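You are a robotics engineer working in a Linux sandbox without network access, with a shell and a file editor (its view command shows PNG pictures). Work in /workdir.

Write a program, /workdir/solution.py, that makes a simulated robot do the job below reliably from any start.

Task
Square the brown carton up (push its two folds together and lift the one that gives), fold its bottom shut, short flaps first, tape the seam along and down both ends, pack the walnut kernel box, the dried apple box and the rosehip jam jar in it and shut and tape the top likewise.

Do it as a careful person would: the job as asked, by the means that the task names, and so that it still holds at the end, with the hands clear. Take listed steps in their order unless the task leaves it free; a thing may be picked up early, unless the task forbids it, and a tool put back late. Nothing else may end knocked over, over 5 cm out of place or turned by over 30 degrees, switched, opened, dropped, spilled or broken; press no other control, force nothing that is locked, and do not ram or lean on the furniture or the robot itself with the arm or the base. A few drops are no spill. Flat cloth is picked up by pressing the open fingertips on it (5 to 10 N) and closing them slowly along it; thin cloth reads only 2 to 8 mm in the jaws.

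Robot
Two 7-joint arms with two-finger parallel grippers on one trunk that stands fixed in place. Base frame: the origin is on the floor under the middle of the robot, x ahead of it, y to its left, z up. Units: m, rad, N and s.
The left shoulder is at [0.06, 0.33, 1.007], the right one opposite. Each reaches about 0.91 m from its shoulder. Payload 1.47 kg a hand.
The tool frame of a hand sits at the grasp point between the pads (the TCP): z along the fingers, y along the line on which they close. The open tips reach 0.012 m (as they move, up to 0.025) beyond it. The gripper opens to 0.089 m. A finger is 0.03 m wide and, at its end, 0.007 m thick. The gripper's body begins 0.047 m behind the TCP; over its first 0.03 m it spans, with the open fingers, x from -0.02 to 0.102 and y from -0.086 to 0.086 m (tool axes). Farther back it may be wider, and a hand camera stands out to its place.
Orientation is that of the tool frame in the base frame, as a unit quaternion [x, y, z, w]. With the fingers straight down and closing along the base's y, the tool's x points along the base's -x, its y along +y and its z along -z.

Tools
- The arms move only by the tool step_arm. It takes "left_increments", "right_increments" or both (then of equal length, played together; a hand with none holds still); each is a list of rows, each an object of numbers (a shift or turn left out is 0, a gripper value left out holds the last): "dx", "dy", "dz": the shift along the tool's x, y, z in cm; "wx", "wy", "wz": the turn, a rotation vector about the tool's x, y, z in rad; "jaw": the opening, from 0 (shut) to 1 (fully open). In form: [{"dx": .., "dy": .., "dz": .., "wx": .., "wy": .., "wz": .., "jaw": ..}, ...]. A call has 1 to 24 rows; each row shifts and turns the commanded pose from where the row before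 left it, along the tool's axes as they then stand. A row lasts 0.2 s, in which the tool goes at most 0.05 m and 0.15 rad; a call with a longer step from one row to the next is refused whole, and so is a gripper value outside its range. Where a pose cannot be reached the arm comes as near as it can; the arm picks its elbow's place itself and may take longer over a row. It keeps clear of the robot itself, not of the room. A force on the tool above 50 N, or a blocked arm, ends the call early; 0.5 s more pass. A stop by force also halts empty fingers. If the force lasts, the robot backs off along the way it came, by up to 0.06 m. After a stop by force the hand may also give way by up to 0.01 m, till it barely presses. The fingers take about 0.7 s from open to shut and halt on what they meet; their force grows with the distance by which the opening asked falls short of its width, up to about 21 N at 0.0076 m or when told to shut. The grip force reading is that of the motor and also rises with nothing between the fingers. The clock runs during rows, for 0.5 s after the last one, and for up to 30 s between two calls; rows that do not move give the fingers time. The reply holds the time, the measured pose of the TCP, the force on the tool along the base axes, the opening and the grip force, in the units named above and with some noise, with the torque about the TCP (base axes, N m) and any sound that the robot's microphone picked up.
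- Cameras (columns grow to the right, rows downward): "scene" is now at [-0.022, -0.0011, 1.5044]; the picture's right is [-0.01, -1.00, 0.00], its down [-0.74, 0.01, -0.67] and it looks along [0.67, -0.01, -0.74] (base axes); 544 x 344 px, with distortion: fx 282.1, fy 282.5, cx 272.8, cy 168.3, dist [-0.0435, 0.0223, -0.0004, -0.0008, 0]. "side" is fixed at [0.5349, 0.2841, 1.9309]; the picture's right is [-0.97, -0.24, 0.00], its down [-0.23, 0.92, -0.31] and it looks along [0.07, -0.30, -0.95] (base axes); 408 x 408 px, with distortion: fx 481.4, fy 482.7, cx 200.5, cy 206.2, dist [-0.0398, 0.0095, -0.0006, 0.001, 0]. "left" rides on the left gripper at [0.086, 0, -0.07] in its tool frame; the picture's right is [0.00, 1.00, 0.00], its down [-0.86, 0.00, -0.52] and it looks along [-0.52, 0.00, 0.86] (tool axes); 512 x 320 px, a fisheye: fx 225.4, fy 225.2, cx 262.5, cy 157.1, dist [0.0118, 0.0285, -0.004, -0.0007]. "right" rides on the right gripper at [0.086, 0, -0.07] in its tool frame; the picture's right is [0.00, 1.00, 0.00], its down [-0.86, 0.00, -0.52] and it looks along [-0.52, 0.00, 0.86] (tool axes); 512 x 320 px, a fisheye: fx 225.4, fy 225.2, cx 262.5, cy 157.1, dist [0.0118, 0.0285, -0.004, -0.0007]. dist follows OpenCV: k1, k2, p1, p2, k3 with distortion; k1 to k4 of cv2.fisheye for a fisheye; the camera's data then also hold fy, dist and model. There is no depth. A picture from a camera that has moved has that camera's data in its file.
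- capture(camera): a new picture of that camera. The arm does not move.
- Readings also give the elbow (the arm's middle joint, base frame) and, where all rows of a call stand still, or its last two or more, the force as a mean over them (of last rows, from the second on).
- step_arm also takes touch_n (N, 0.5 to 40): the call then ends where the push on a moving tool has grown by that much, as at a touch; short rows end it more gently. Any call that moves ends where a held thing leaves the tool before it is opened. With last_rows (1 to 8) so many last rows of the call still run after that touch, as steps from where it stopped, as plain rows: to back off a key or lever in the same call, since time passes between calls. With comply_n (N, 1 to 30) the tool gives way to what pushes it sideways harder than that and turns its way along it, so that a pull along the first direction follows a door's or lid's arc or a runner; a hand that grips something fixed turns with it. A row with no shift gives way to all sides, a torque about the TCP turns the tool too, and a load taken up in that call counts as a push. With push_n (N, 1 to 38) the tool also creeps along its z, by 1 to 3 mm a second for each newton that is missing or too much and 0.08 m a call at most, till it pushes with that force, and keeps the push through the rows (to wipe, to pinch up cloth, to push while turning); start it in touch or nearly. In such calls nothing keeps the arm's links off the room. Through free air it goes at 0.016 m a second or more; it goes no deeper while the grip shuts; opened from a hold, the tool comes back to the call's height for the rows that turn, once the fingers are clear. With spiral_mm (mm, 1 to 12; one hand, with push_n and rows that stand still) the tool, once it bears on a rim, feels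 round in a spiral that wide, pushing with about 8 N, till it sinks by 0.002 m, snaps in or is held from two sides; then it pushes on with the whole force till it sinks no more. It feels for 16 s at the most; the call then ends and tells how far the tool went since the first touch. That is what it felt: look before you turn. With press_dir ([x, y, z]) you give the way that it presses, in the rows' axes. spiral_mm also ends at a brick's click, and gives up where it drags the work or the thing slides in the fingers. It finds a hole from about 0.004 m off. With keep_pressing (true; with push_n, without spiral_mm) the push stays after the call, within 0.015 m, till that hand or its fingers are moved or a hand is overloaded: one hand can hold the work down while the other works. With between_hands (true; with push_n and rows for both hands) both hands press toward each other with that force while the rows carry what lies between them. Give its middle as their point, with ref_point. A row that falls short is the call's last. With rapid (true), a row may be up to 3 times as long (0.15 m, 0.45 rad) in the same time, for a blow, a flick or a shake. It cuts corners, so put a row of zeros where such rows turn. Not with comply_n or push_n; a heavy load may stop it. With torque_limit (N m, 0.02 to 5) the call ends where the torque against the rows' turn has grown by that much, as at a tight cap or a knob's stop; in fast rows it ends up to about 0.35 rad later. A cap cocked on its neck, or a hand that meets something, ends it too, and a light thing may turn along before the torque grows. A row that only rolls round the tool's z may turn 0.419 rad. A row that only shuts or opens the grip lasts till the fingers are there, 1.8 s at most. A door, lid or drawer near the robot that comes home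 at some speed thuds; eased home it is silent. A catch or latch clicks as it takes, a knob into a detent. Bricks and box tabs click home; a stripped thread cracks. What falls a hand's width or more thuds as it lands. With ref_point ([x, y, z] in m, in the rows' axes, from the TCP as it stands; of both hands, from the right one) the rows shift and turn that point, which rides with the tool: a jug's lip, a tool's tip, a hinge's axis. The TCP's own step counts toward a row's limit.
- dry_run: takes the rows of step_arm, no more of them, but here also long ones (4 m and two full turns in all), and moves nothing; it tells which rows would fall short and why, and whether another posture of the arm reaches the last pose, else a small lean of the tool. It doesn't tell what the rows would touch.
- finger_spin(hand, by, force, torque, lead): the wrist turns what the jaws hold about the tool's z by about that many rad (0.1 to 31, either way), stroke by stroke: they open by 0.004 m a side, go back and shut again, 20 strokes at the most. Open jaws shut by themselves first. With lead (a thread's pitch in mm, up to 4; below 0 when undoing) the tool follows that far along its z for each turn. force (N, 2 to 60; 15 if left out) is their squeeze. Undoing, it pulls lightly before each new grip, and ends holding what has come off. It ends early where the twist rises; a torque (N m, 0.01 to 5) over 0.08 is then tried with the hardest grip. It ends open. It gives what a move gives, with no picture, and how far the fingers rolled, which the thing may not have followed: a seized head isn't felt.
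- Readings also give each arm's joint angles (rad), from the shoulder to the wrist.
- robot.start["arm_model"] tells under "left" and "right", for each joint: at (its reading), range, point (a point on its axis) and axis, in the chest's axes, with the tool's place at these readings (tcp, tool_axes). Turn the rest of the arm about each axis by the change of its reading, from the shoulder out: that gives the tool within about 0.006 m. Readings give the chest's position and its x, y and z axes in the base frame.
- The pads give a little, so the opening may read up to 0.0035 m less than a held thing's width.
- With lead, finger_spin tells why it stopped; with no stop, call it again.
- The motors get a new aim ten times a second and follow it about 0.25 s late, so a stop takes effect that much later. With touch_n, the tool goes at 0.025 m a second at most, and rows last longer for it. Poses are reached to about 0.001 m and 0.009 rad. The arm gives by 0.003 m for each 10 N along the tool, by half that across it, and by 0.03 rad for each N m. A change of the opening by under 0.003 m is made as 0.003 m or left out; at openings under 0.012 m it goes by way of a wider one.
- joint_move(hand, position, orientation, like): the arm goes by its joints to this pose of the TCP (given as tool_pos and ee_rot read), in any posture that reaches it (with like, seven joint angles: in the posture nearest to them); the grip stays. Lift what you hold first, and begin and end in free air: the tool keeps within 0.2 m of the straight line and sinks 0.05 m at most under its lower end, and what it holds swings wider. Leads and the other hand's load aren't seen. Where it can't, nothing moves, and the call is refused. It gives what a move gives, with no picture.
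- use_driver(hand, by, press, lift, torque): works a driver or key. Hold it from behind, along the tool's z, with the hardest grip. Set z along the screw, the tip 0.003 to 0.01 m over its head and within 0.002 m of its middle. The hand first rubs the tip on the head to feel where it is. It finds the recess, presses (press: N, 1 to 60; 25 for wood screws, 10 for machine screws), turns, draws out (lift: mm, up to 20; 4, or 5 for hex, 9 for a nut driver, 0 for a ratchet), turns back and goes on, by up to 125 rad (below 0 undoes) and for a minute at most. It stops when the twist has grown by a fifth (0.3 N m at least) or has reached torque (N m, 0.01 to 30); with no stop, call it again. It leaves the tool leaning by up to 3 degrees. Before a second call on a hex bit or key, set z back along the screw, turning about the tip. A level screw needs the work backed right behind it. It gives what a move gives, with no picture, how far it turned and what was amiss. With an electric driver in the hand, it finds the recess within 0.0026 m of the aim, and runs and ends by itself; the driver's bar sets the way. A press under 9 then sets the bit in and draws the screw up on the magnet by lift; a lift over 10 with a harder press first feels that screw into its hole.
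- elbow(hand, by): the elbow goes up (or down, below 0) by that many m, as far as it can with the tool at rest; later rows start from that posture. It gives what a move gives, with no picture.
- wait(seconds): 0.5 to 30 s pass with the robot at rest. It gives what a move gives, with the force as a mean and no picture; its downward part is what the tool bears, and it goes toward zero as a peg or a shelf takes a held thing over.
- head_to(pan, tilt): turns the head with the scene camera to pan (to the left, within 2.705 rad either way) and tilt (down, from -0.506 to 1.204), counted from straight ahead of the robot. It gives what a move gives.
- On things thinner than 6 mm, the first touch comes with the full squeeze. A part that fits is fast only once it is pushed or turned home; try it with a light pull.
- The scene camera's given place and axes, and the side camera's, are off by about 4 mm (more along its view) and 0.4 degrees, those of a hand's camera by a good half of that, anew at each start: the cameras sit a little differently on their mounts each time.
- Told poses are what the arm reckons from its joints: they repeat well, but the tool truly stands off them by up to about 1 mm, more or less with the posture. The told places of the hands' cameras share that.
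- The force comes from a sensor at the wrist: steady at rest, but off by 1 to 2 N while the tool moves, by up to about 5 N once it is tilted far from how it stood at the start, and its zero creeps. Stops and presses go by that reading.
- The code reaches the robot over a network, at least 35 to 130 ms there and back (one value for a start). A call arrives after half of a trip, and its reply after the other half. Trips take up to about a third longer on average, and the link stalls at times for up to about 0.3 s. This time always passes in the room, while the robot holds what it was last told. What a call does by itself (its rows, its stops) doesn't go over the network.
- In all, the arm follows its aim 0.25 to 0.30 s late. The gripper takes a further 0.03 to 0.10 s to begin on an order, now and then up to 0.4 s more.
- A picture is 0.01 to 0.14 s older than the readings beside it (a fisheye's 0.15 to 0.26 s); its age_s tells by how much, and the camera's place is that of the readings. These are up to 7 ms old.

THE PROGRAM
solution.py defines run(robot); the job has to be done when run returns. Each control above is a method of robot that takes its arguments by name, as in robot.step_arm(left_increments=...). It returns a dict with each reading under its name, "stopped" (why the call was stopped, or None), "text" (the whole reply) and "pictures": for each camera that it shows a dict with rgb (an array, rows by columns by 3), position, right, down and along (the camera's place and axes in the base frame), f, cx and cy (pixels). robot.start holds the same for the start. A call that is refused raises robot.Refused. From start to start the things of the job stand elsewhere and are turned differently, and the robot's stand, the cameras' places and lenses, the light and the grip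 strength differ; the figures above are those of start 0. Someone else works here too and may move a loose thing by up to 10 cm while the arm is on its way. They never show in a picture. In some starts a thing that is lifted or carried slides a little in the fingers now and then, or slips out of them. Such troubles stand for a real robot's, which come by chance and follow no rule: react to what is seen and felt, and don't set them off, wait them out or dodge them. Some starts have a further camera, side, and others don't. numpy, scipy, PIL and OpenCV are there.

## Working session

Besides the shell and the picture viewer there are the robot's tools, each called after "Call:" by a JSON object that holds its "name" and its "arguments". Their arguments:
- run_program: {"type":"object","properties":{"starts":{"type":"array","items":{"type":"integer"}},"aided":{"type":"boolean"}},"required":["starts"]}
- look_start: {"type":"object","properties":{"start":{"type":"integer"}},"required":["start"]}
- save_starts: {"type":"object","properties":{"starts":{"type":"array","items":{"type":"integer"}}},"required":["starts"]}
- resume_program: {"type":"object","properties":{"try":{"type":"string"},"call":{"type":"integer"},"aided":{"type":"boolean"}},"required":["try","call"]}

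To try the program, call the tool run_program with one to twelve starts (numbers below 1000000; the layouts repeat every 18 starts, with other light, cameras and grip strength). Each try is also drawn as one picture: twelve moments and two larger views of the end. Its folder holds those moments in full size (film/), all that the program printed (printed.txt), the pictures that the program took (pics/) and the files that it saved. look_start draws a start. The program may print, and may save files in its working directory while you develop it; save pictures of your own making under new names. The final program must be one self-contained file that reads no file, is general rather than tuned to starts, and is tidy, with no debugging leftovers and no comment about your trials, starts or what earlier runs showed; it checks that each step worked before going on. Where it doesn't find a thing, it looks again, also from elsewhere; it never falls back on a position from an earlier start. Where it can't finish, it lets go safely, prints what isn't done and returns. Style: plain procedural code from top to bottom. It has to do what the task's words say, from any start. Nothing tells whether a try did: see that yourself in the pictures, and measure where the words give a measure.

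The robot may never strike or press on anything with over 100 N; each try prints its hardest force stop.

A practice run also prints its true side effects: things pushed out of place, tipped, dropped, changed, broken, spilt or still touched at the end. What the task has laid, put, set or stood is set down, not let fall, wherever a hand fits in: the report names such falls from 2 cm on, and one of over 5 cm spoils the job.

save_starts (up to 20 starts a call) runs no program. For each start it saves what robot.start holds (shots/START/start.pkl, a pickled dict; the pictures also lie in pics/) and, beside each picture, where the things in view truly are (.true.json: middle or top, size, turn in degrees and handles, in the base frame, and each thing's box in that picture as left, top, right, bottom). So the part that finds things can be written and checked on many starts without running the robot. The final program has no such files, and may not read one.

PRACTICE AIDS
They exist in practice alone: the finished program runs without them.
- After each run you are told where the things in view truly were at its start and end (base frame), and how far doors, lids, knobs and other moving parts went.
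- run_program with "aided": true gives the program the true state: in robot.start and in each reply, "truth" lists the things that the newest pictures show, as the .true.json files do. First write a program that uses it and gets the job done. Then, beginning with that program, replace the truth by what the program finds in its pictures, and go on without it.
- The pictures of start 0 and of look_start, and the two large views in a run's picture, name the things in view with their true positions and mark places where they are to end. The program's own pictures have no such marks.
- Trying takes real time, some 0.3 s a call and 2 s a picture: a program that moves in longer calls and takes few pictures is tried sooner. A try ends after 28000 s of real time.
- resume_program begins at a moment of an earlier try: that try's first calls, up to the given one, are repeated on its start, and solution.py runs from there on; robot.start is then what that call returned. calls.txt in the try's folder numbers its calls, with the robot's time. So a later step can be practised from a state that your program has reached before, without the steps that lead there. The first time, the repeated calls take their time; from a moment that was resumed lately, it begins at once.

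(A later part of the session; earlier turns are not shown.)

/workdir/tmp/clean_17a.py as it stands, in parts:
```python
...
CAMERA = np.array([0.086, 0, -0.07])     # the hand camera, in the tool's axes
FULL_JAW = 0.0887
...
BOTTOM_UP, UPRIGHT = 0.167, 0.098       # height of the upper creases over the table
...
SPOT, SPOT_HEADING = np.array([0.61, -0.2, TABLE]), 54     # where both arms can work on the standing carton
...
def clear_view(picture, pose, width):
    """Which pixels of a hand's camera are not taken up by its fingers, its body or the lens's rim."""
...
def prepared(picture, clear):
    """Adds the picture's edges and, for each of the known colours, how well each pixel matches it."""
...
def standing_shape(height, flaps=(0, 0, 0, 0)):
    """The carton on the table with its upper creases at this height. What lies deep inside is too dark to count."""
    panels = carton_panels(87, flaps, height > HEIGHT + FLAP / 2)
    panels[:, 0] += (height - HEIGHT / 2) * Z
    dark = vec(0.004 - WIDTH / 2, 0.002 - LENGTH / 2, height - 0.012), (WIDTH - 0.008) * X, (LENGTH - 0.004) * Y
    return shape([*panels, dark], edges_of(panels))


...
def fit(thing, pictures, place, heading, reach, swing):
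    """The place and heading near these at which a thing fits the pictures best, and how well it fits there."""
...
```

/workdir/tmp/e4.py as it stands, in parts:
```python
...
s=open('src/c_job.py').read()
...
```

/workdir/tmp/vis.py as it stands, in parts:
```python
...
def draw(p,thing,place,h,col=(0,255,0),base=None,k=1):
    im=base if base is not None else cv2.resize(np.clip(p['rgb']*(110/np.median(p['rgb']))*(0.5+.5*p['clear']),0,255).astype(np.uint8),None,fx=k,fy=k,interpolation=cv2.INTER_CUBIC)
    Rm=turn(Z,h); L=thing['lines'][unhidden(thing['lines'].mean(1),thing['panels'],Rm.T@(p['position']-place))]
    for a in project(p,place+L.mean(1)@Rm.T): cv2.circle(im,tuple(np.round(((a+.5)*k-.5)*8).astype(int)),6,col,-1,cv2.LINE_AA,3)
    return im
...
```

```bash
cd /workdir && sed -n '/^def clear_view/,/^def look/p' src/b_see.py | head -70; head -30 tmp/vis.py
```

```text
def clear_view(picture, pose, width):
    """Which pixels of a hand's camera are not taken up by its fingers, its body or the lens's rim."""
    clear = np.zeros(picture['rgb'].shape[:2], np.uint8)
    cv2.circle(clear, (round(picture['cx']), round(picture['cy'])), round(1.1 * picture['f']), 1, -1)
    end = tip_reach(width)
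    for side in (1, -1):
        for near, far, inner, outer, half in ((end - 0.04, end, width / 2, width / 2 + 0.011, 0.015),
                                              (-0.045, end - 0.04, width / 2, 0.03 + 0.5 * width, 0.018),
                                              (-0.07, -0.047, 0, 0.05 + 0.42 * width, 0.022)):
            corners = vec(*[(x, side * y, z) for x in (-half, half) for y in (inner, outer) for z in (near, far)])
            pixels = project(picture, pose[0] + corners @ pose[1].T)
            cv2.fillConvexPoly(clear, cv2.convexHull(np.round(pixels).astype(np.int32)), 0)
    return cv2.erode(clear, np.ones((9, 9))).astype(np.float32)


def prepared(picture, clear):
    """Adds the picture's edges and, for each of the known colours, how well each pixel matches it."""
    rgb = picture['rgb'].astype(np.float32)
    log = np.log(rgb + 0.05 * np.median(rgb) + 1)
    hue = cv2.GaussianBlur(log[..., :2] - log[..., 1:], (0, 0), 0.7)
    paint = np.dstack([np.exp(-(((hue - colour[:2]) / colour[2:]) ** 2).sum(-1) / 2) for colour in COLOURS.values()])
    clear = clear[..., None]
    return dict(picture, clear=clear, edges=edge_maps(log) * clear, paint=paint.astype(np.float32) * clear)


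def look(*cameras):
import sys,time; sys.path.insert(0,'/workdir/tmp')
from d import *
exec(open('/workdir/src/a_core.py').read()); exec(open('/workdir/src/b_see.py').read())
np.set_printoptions(precision=1,suppress=True,linewidth=200)
def note(*a): pass
C='brown carton'
def prep(x,c):
    p=x['pics'][c]
    if c in HANDS:
        if 'poses' in x: pose,w=x['poses'][c],x['widths'][c]
        else:
            Rm=np.column_stack([-.52*p['along']-.86*p['down'],p['right'],.86*p['along']-.52*p['down']]); pose=(p['position']-Rm@CAMERA,Rm); w=FULL_JAW
        return prepared(p,clear_view(p,pose,w))
    return prepared(p,np.ones(p['rgb'].shape[:2],np.float32))
def draw(p,thing,place,h,col=(0,255,0),base=None,k=1):
    im=base if base is not None else cv2.resize(np.clip(p['rgb']*(110/np.median(p['rgb']))*(0.5+.5*p['clear']),0,255).astype(np.uint8),None,fx=k,fy=k,interpolation=cv2.INTER_CUBIC)
    Rm=turn(Z,h); L=thing['lines'][unhidden(thing['lines'].mean(1),thing['panels'],Rm.T@(p['position']-place))]
    for a in project(p,place+L.mean(1)@Rm.T): cv2.circle(im,tuple(np.round(((a+.5)*k-.5)*8).astype(int)),6,col,-1,cv2.LINE_AA,3)
    return im
def flat_truth(T):
    for k, off in ((' left wall', 0.07), (' back wall', 0.24), (' right wall', 0.27)):
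        if C + k in T:
            b = T[C + k]; h = wrap(heading_of(np.array(b['axis'])), 180); p = np.array(b['centre']) + (off-.1) * axes(h)[1]; p[2] = TABLE
            return p, h
def gun_truth(T):
    g=T['blue tape gun']; u, v = axes(g['yaw']); p = np.array(g['centre']) - 0.045 * u - 0.019 * v; p[2] = 0.772
    return p,g['yaw']
def err(f,t,per=360): return '%4.0f %4.0f %5.1f (%.2f)'%(*(1000*np.array(axes(t[1]))@(f[0]-t[0])),wrap(f[1]-t[1],per),f[2])
```

```bash
cd /workdir && cat > tmp/w1.py <<'EOF'
exec(open('/workdir/tmp/vis.py').read())
import json
np.set_printoptions(precision=4,suppress=True)
def load(run,n,w=FULL_JAW):
    p=json.load(open('/workdir/runs/%s/pics/%s.json'%(run,n))); p={k:(np.array(v) if isinstance(v,list) else v) for k,v in p.items()}
    p['rgb']=cv2.imread('/workdir/runs/%s/pics/%s.png'%(run,n))[...,::-1].copy()
    Rm=np.column_stack([-.52*p['along']-.86*p['down'],p['right'],.86*p['along']-.52*p['down']])
    return prepared(p,clear_view(p,(p['position']-Rm@CAMERA,Rm),w))
if __name__=='__main__':
    R='135_start128'; th=standing_shape(BOTTOM_UP); print(SPOT,SPOT_HEADING)
    a=load(R,'099_left',0.035); f=fit(th,[a],SPOT,SPOT_HEADING,0.12,30); print('099',f)
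    l,r=load(R,'108_left'),load(R,'109_right',0); g=fit(th,[l,r],*f[:2],0.12,30); print('108',g, fit(th,[l],*f[:2],0.12,30), fit(th,[r],*f[:2],0.12,30))
    l2,r2=load(R,'121_left',0),load(R,'122_right',0); h=fit(th,[l2,r2],*g[:2],0.12,30); print('121',h)
    l3,r3=load(R,'129_left',0),load(R,'130_right',0); k=fit(th,[l3,r3],*h[:2],0.12,30); print('129',k)
    cv2.imwrite('/workdir/tmp/a.png',np.vstack([np.hstack([draw(l,th,*g[:2]),draw(r,th,*g[:2])]),np.hstack([draw(l2,th,*h[:2]),draw(r2,th,*h[:2])])])[...,::-1])
EOF
python3 tmp/w1.py
```

```text
[ 0.61 -0.2   0.74] 54
099 (array([ 0.6095, -0.2025,  0.74  ]), np.float64(54.269566), np.float64(0.28207508757911703))
108 (array([ 0.6145, -0.2025,  0.74  ]), np.float64(53.730432), np.float64(0.22254107958666386)) (array([ 0.6155, -0.206 ,  0.74  ]), np.float64(51.843463), np.float64(0.189094772836124)) (array([ 0.6135, -0.2015,  0.74  ]), np.float64(54.0), np.float64(0.30191281333280523))
121 (array([ 0.6675, -0.2475,  0.74  ]), np.float64(53.730433), np.float64(0.23534508742326157))
129 (array([ 0.6685, -0.25  ,  0.74  ]), np.float64(54.269568), np.float64(0.2194726928379753))
```

View /workdir/tmp/a.png

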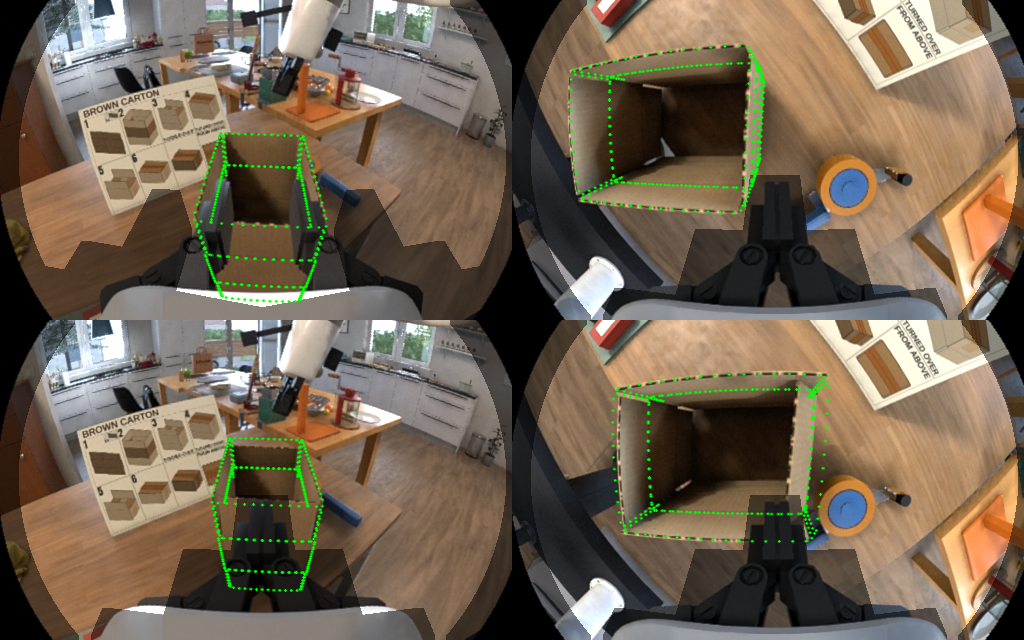

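```bash
cd /workdir && for s in 130 133 129; do echo $s; ls runs/135_start$s/pics | grep png | sed 's/.png//; s/_left/L/; s/_right/R/; s/_scene/S/' | tr '\n' ' '; echo; done; sed -n '/^def do_job/,$p;/^def run/,$p' solution.py | head -90
```

```text
130
000L 000R 000S 000_side 017S 022R 031L 032R 078L 084L 098L 108L 109R 116L 117R 142L 143R 146R 151R 155R 160R 162L 167R 176R 197R 222R 232L 233R 243L 244R 253L 254R 264L 265R 279L 283L 285L 287L 292L 298L 312L 319L 325L 327L 329L 334L 339L 354L 362L 367L 374L 380L 392L 408L 409R 415L 416R 439L 440R 443R 447R 451R 455R 457L 462R 470R 491R 513R 524L 525R 
133
000L 000R 000S 000_side 017S 022R 031L 032R 080L 086L 100L 109L 110R 118L 119R 143L 144R 147R 152R 156R 161R 163L 168R 176R 200R 226R 235L 236R 246L 247R 256L 257R 268L 269R 282L 285L 287L 289L 295L 301L 313L 320L 326L 328L 332L 344L 346L 348L 353L 364L 374L 376L 378L 383L 389L 406L 413L 418L 426L 431L 442L 458L 459R 465L 466R 488L 489R 493R 497R 501R 505R 507L 511R 523R 543R 567R 576L 577R 
129
000L 000R 000S 000_side 016S 021R 031L 032R 077L 083L 097L 106L 107R 115L 116R 141L 142R 145R 150R 154R 160R 162L 167R 176R 199R 225R 236L 237R 246L 247R 256L 257R 268L 269R 282L 285L 287L 289L 294L 300L 314L 321L 327L 329L 331L 336L 341L 354L 362L 367L 374L 380L 390L 397L 403L 412L 420L 426L 442L 458L 459R 465L 466R 488L 489R 493R 497R 501R 506R 508L 512R 522R 544R 568R 578L 579R 
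def run_tape(height, again):
    if 'right' in laden:
        lay_gun_back()
    take_gun()
    go('right', raising(*seen[GUN]) + lifting(), step=0.02, swing=0.1)
    gun_seat(0.014)
    sight(CARTON, taped_shape(height) if again else standing_shape(height, (90, 90, 90, 90)), look('left'), 0.03)
    return tape_seam(*top_of(height))


def tape(height):
    """Tapes the seam that the left hand holds shut, and once more if the tape has a gap."""
    for again in (False, True, True):
        way_out = attempt(['right'], run_tape, height, again)
        try:
            go('right', way_out)
        except GiveUp:
            withdraw('right')
        attempt(['right'], lay_gun_back)
        borrowed.clear()
        if attempt(HANDS, well_taped, height):
            return
        print('Taping again, because the tape has a gap.')
        rise('right')
        attempt(['left'], hold_again, height)
    raise GiveUp('the tape does not lie along the seam and down both ends')


# ---------------------------------------------------------------- turning the carton over

def turn_over():
    """Takes the carton between the hands by its ends and rolls it over on the right fingertips, on to the work spot."""
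    place, heading = seen[CARTON]
    depth, opening = 0.05, 0.07
    start, high, end = place + (BOTTOM_UP - depth) * Z, SPOT + 0.165 * Z, SPOT + (depth - 0.002) * Z

    def left(middle, heading, away, angle):
        ey = axes(heading)[1]
        return placed(middle + (LENGTH / 2 + away) * ey, tool(-ey, turn(ey, angle) @ Z), tip_reach(opening) * Z)

    def right(middle, heading, away, down):
        ey = axes(heading)[1]
        return placed(middle - (LENGTH / 2 + away) * ey, tool(pointing(heading, down) + 0.565 * ey, -ey), TIP - 0.015 * X)

    squeeze = -0.0005
    ways = [[left(start + 0.15 * Z, heading, 0.04, way)] + [left(start, heading, away, way) for away in (0.025, squeeze)]
            + [left(high, SPOT_HEADING, squeeze, way * part) for part in (1, 0.75, 0.5, 0.25, 0)]
            + [left(end, SPOT_HEADING, squeeze, 0)] for way in (180, -180)]
    lefts = ways[enter('left', *ways)]
    ways = [[right(start + 0.13 * Z - 0.05 * axes(heading)[0], heading, 0.025, down), right(start, heading, 0.025, down),
             right(start, heading, squeeze, down)] + [right(high, SPOT_HEADING, squeeze, down)] * 5
            + [right(end, SPOT_HEADING, squeeze, down)] for down in (47, 33)]
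    rights = ways[enter('right', *ways)]
    move(lefts[1], rights[1], left_jaw=opening, right_jaw=0, rest=3)
    confirm(CARTON, taped_shape(BOTTOM_UP), *HANDS)
    zero = force_on('right')
    move(lefts[2], rights[2], step=0.005, rest=3)
    ey = axes(heading)[1]
    for _ in range(5):
        missing = 5 + (force_on('right') - zero) @ ey
        if missing < 1:
            break
        rights = [shifted(pose, 0.001 * missing * ey) for pose in rights]
        go('right', rights[2], step=0.003, rest=3)
    else:
        raise GiveUp('the carton is not between the hands')
    laden.update(left=CARTON, right=CARTON)
    move(lefts[3:8], rights[3:8], step=0.015, swing=0.1)
    move(lefts[8], rights[8], step=0.012, rest=2)
    laden.clear()
    ey = axes(SPOT_HEADING)[1]
    move(shifted(lefts[8], 0.02 * ey), shifted(rights[8], -0.03 * ey), step=0.01)
    move(shifted(lefts[8], 0.03 * ey + 0.22 * Z), shifted(rights[8], -0.03 * ey - 0.06 * axes(SPOT_HEADING)[0] + 0.2 * Z))
    seen[CARTON] = SPOT, SPOT_HEADING
    if not sight(CARTON, standing_shape(UPRIGHT), look(*HANDS)):
        raise GiveUp('the carton does not stand upright')


# ---------------------------------------------------------------- packing

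def splaying(top, heading, angle):
    """The pose in which the right hand has the edge of the near long flap between its fingers."""
    ex, ey = axes(heading)
    outward = ex * sin(angle) + Z * cos(angle)
    return top - WIDTH / 2 * ex + 0.062 * outward - 0.045 * ey, tool(-outward, -ey)


def hold_open():
    """Takes the near long flap, slides the carton to the packing spot and bends that flap outward for good.
```

```bash
cd /workdir && python3 tmp/q.py 135_start129 190 4 367_left 374_left 380_left 390_left 397_left 403_left 412_left 426_left; sed -n '/^def hold_open/,$p' src/c_job.py
```

```text
def hold_open():
    """Takes the near long flap, slides the carton to the packing spot and bends that flap outward for good.

    Meanwhile the left hand keeps the carton from tipping by the far flap.
    """
    top, heading = PACKING_SPOT + UPRIGHT * Z, SPOT_HEADING
    ex, ey = axes(heading)
    pinch = splaying(*top_of(UPRIGHT), 0)
    bending = [shifted(splaying(top, heading, angle), -0.002 * Z) for angle in np.linspace(0, SPLAY_MOST, 10)]
    stays = [(top + WIDTH / 2 * ex + 0.05 * ey + 0.064 * Z, tool(-Z - 0.2 * ey, side * ey)) for side in (1, -1)]
    stay = stays[enter('left', *[[shifted(stay, 0.12 * Z + 0.03 * ey), stay] for stay in stays])]
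    enter('right', [shifted(pinch, 0.12 * Z), pinch] + bending)
    move(aim['left'], shifted(pinch, 0.045 * Z), left_jaw=0.045, right_jaw=0.04, rest=1)
    confirm(CARTON, standing_shape(UPRIGHT), *HANDS)
    go('right', between(pinch, splaying(*top_of(UPRIGHT), 0), 0.5), step=0.015)
    take('right', CARTON, 0.002, 0.007)
    go('right', shifted(splaying(top, heading, 0), 0.001 * Z), step=0.01, swing=0.03)
    seen[CARTON] = PACKING_SPOT, heading
    go('left', [shifted(stay, 0.05 * Z), stay], step=0.02)
    take('left', CARTON, 0.002, 0.007)
    go('right', bending, step=0.008, swing=0.08, rest=2)
    go('right', shifted(splaying(top, heading, SPLAY), -0.003 * Z), step=0.008, swing=0.08, rest=2)
    grip('left', 0.03)
    shift('left', 0.12 * Z)
    if not sight(CARTON, standing_shape(UPRIGHT, (SPLAY, 0, 0, 0)), look('left'), 0.03):
        raise GiveUp('the carton is not held open')


def let_flap_go():
    """Eases the flap back to where it rests, slides the carton back to the work spot and lets go."""
    go('right', splaying(PACKING_SPOT + UPRIGHT * Z, SPOT_HEADING, SPLAY_REST), step=0.01, swing=0.06)
    shift('right', SPOT - PACKING_SPOT, step=0.008, rest=2)
    seen[CARTON] = SPOT, SPOT_HEADING
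    grip('right', 0.03)
    go('right', backed(aim['right'], 0.06), step=0.02)
    rise('right')


def inside(along, height, opening):
    """The pose of the left hand with its fingertips at a height over the carton's bottom."""
    floor, heading = top_of(FLOOR)
    ex, ey = axes(heading)
    point = floor + along * ey - 0.004 * ex
    lean = np.clip((np.linalg.norm((point - arms['left']['points'][1])[:2]) - 0.682) / 0.31, 0, 0.5)
    return placed(point + height * Z, tool(-Z * np.sqrt(1 - lean ** 2) - ey * lean, -ex), tip_reach(opening) * Z)


def way_in(along, height, opening):
    over = shifted(inside(along, 0.23, opening), 0.04 * axes(seen[CARTON][1])[1])
    return [over, inside(along, 0.12, opening), inside(along, height, opening)]


def pinches(name, place, heading, most_lean):
    """Ways down to one of the goods for the left hand, as nearly upright as the arm allows; none if it is too far off."""
    outward = place - arms['left']['points'][1]
    headings = [heading] if GOODS[name][0] > GOODS[name][1] else heading_of(outward) + vec(0, 45, -45)
    for pitch, roll, skew in ((0, 0, 0), (0, 6, 0), (7, 6, 0), (14, 0, 0), (14, 10, 0), (14, 12, 12), (22, 12, 12)):
        ways = []
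        for heading in headings:
            off = wrap(heading_of(outward) - heading, 180)
            ahead, aside = axes(heading_of(outward) - off + np.clip(off, -skew, skew))
            fingers = (ahead * sin(pitch) - Z * cos(pitch)) * cos(roll) + aside * np.sign(off) * sin(roll)
            for side in (1, -1):
                rotation = tool(fingers, side * (ahead * cos(pitch) + Z * sin(pitch)))
                pose = placed(place + (GOODS[name][2] - PINCH) * Z, rotation, tip_reach(GOODS[name][1]) * Z)
                ways.append([shifted(pose, 0.2 * Z - 0.03 * unit(outward)), shifted(pose, 0.06 * Z), pose])
        if pitch <= most_lean and plan('left', ways)[0] > 0.2:
            quiet('pinch', name, pitch, roll, skew)
            return ways
    return []


def beside_carton(name):
    """How far a thing has to go to the left, if it lies so close behind the carton that the hand has no room; else 0."""
    ex, ey = axes(seen[CARTON][1])
    offset = seen[name][0] - seen[CARTON][0]
    gap = offset @ ex - WIDTH / 2
    return (0.125 - gap) / ex[1] if gap < 0.083 and abs(offset @ ey) < 0.14 else 0


def room_wanted(name, others):
    """The shift that would leave room for a finger between a box and the other goods."""
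    place, heading = seen[name]
    ahead, aside = axes(heading)
    pictures = look('left') if others else []
    for other in others:
        sight(other, good_shape(other), pictures)
        points = seen[other][0] + good_shape(other)['lines'].mean(1) @ turn(Z, seen[other][1]).T - place
        beside = min(points[np.abs(points @ ahead) < 0.03] @ aside, key=abs, default=1)
        gap = abs(beside) - GOODS[name][1] / 2
        quiet('gap', other, gap)
        if gap < 0.028:
            return -np.sign(beside) * (0.043 - gap) * aside
    return 0 * aside


def slanted_way(name, by, height, spot):
    """Begins the way on which the left hand brings a spot of its fingers to one of the goods and draws that along.

    The fingers slant as far as the arm's reach asks, and so that the hand clears the carton. Tells their pose at the thing.
    """
    place = seen[name][0]
    outward = -80 if beside_carton(name) else heading_of(place - arms['left']['points'][1])
    for lean in (45, 55) if beside_carton(name) else (15, 30, 45):
        pose = placed(place + height * Z, tool(pointing(outward, 90 - lean), Z), spot)
        way = [shifted(pose, 0.2 * Z - 0.04 * pointing(outward)), shifted(pose, 0.06 * Z), pose, shifted(pose, by)]
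        if plan('left', [way])[0] > 0.2:
            break
    enter('left', way)
    go('left', way[1], jaw=FULL_JAW)
    return shifted(pose, confirm(name, good_shape(name), 'left')[0] - place)


def drag(name, by):
    """Draws one of the goods along: the jar between the fingers, a box under the shut fingertips."""
    if name == JAR:
        if not pinch(name, slanted_way(name, by, GOODS[name][2] - 0.018, 0.012 * Z)):
            raise GiveUp('the fingers did not get round the ' + name)
        go('left', [shifted(aim['left'], 0.005 * Z), shifted(aim['left'], by + 0.005 * Z)], step=0.01, rest=2)
        feel('left', -0.007 * Z)
        grip('left', FULL_JAW)
    else:
        touch = shifted(slanted_way(name, by, GOODS[name][2], TIP - 0.015 * X), -0.008 * unit(by))
        grip('left', 0)
        go('left', shifted(touch, 0.012 * Z), step=0.015)
        if not feel('left', -0.026 * Z, 3):
            raise GiveUp('the top of the %s was not felt' % name)
        go('left', [shifted(aim['left'], -0.003 * Z), shifted(aim['left'], by - 0.003 * Z)], step=0.006, rest=2)
    note('dragged', name, by, force_on('left'))
    seen[name] = seen[name][0] + by, seen[name][1]
    withdraw('left')


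def pinch(name, pose):
    """Lowers the open fingers round one of the goods and takes it, which turns it square to them.

    False if they meet something on their way. The jaws tell if a box has come to lie on its side.
    """
    length, width, height = GOODS[name]
    if feel('left', pose[0] - aim['left'][0]) and aim['left'][0][2] > pose[0][2] + 0.005:
        note('blocked', aim['left'][0] - pose[0])
        return False
    take('left', name, min(width, height) - 0.007, max(width, height) + 0.005)
    if name != JAR and abs(reading('left', 'width') - height) < abs(reading('left', 'width') - width):
        GOODS[name] = length, height, width
        raise GiveUp('the %s lies on its side' % name)
    place, heading = seen[name]
    seen[name] = place, heading + wrap(heading_of(pose[1][:, 1]) + 90 - heading, 180)
    confirm(name, good_shape(name), 'left')
    return True


def lift_good(name, ways):
    """Lifts one of the goods on the easiest of these ways. False if the fingers find no room round it."""
    place, heading = seen[name]
    way = ways[enter('left', *ways)]
    go('left', way[1], jaw=GOODS[name][1] + 0.02)
    now, new_heading = confirm(name, good_shape(name), 'left')
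    swing = turn(Z, new_heading - heading)
    way = [(now + swing @ (position - place), swing @ rotation) for position, rotation in way]
    go('left', way[1], step=0.015)
    taken = pinch(name, way[2])
    go('left', way[1::-1], step=0.025)
    return taken


def pick_up(name, others, free_spot):
    """Lifts one of the goods by its top. If it is too far off or too close to something, draws it clear first."""
    for _ in range(4):
        place, heading = find_good(name)
        ways = pinches(name, place, heading, 14 if np.linalg.norm(free_spot - place) > 0.04 else 22)
        if beside_carton(name):
            by = beside_carton(name) * (Y - 0.3 * X * (place[0] > TABLE_EDGE + 0.1))
        else:
            by = room_wanted(name, others) if ways else free_spot - place
        if not by.any():
            if lift_good(name, ways):
                return
            if not others:
                break
            toward = arms['left']['points'][1] - place if place[0] > TABLE_EDGE + 0.11 else X
            by = 0.045 * pointing(heading) * np.sign(toward @ pointing(heading))
        drag(name, by)
    raise GiveUp('the %s cannot be got at' % name)


def set_down(name, along):
    """Sets the held thing on the carton's bottom. Close over it, the hand may move aside against a short flap."""
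    width, height = GOODS[name][1:]
    entry, zero = min(along, 0.01), force_on('left')
    go('left', way_in(entry, height + 0.012, width)[1:], step=0.015)
    go('left', inside(along, height + 0.012, width), step=0.006, rest=2)
    quiet('aside', force_on('left'))
    if np.abs(force_on('left') - zero).max() > 6:
        raise GiveUp('the %s met something on its way in' % name)
    level = inside(along, height - PINCH, width)[0][2]
    for force in (2.5, 2.5, 4, 6, 8, 8):
        if feel('left', (level - 0.013 - aim['left'][0][2]) * Z, force) and aim['left'][0][2] < level + 0.017:
            break
        note('high', aim['left'][0][2] - level, force_on('left'))
    else:
        raise GiveUp('the %s did not come to rest on the bottom' % name)
    quiet('rest', name, pose_of('left')[0][2] - level, force_on('left'))
    grip('left', width + 0.009)
    floor, heading = top_of(FLOOR)
    seen[name] = floor + along * axes(heading)[1], heading
    go('left', [inside(along, height + 0.012, width)] + way_in(entry, height + 0.02, width)[::-1], step=0.02)


def along_carton(name):
    """How far to the left of the carton's middle a thing was seen last; None if that was outside it."""
    ahead, along = np.array(axes(seen[CARTON][1])) @ (seen[name][0] - seen[CARTON][0])
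    return along if abs(ahead) < WIDTH / 2 and abs(along) < LENGTH / 2 else None


def look_inside(name):
    """Looks into the carton for a thing, and tells how far to the left of the middle it stands."""
    seen[name] = np.r_[seen[name][0][:2], TABLE + FLOOR], seen[name][1]
    if np.linalg.norm(aim['left'][0] - way_in(0, 0, 0)[0][0]) > 0.05:
        enter('left', way_in(0, 0.02, 0))
    go('left', way_in(0, 0, 0)[0], jaw=GOODS[name][1] + 0.018, rest=2)
    pictures = look('left')
    sight(CARTON, standing_shape(UPRIGHT, (SPLAY, 0, 0, 0)), pictures, 0.03)
    if not sight(name, good_shape(name), pictures, 0.08, 90) or along_carton(name) is None:
        park('left')
        sight(name, good_shape(name), look('scene'), 0.3, 90)
        raise GiveUp('the %s is not seen in the carton' % name)
    return along_carton(name)


def push_to_end(name, side):
    """Slides a box along the carton's bottom to an end with the shut fingers."""
    width, height = GOODS[name][1:]
    floor, heading = top_of(FLOOR)
    ey = axes(heading)[1]
    behind = along_carton(name) - side * (width / 2 + 0.022 - 0.004 * side + 0.015 * abs(sin(seen[name][1] - heading)))
    go('left', way_in(behind, height + 0.015, 0)[1:], jaw=0, step=0.02, rest=2)
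    if feel('left', inside(behind, 0.019, 0)[0] - aim['left'][0], 3):
        raise GiveUp('the fingers did not get down beside the ' + name)
    go('left', inside(side * (0.089 - width), 0.019, 0), step=0.003, touch=6, rest=2)
    quiet('pushed', name, force_on('left'), np.array(axes(seen[CARTON][1])) @ (tip_of('left') - seen[CARTON][0]))
    seen[name] = floor + side * (0.096 - width / 2) * ey, heading
    go('left', [backed(shifted(aim['left'], -side * 0.008 * ey), 0.005)] + way_in(0, 0.07, 0)[::-1], step=0.02)


def pack(name, along, others, free_spot):
    """Puts one of the goods into the carton, the jar in the middle and a box at the end to which along points."""
    width, height = GOODS[name][1:]
    side = np.sign(along)
    if along_carton(name) is None:
        pick_up(name, others, free_spot)
        enter('left', way_in(min(along, 0.01), height - PINCH, width))
        set_down(name, along)
    for _ in range(4):
        now = look_inside(name)
        if not side or side * now > 0.058:
            return
        if side * now > 0.006:
            push_to_end(name, side)
        else:
            way = way_in(now + side * 0.002, height - PINCH - 0.003, width)
            go('left', way[1], jaw=width + 0.014, rest=2)
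            if not pinch(name, way[2]):
                raise GiveUp('the fingers did not get round the ' + name)
            set_down(name, along)
    raise GiveUp('the %s did not get to its end of the carton' % name)


def pack_goods():
    free_spot, others = seen['walnut kernel box'][0], list(GOODS)
    attempt(HANDS, hold_open)
    for name, along in zip(GOODS, (-0.025, 0.028, 0)):
        others.remove(name)
        attempt(['left'], pack, name, along, others, free_spot)
    let_flap_go()


# ---------------------------------------------------------------- the job

def clear_away():
    """Puts back what the hands hold, and takes them clear of the table."""
    for hand in HANDS[::-1]:
        with suppress(GiveUp):
            withdraw(hand)
    with suppress(GiveUp):
        attempt(['right'], lay_gun_back)
    for hand in HANDS:
        with suppress(GiveUp):
            if hand in laden:
                let_go(hand)
            rise(hand)


def run(robot):
    link.update(robot=robot, reply=robot.start)
    read_arms(robot.start)
    aim.update({hand: pose_of(hand) for hand in HANDS})
    steps = [('finding the things', lambda: attempt(HANDS, survey)),
             ('squaring the carton', lambda: attempt(HANDS, square_up)),
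             ('standing it bottom up', lambda: attempt(HANDS, stand_carton)),
             ('shutting the bottom', lambda: attempt(HANDS, shut_flaps, BOTTOM_UP, 0)),
             ('taping the bottom', lambda: tape(BOTTOM_UP)),
             ('turning the carton over', lambda: attempt(HANDS, turn_over)),
             ('packing the goods', pack_goods),
             ('shutting the top', lambda: attempt(HANDS, shut_flaps, UPRIGHT, SPLAY_REST)),
             ('taping the top', lambda: tape(UPRIGHT))]
    for done, (_, step) in enumerate(steps):
        try:
            step()
        except (GiveUp, robot.Refused) as trouble:
            print('Stopping, because %s. Not done: %s.' % (trouble, ', '.join(words for words, _ in steps[done:])))
            break
    else:
        print('The carton is packed and taped.')
    clear_away()
```

View /workdir/tmp/a.png

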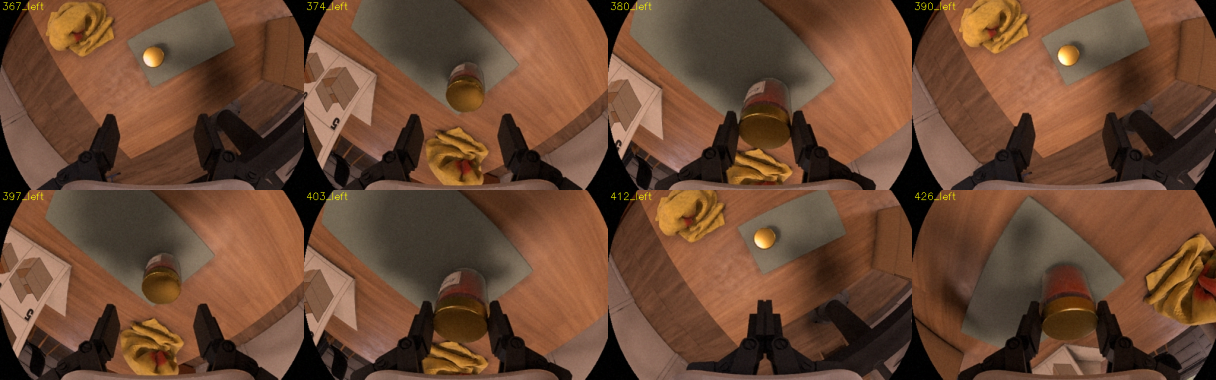

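```bash
cd /workdir && cmp solution.py tmp/clean_17a.py && echo same
```

```text
same
```

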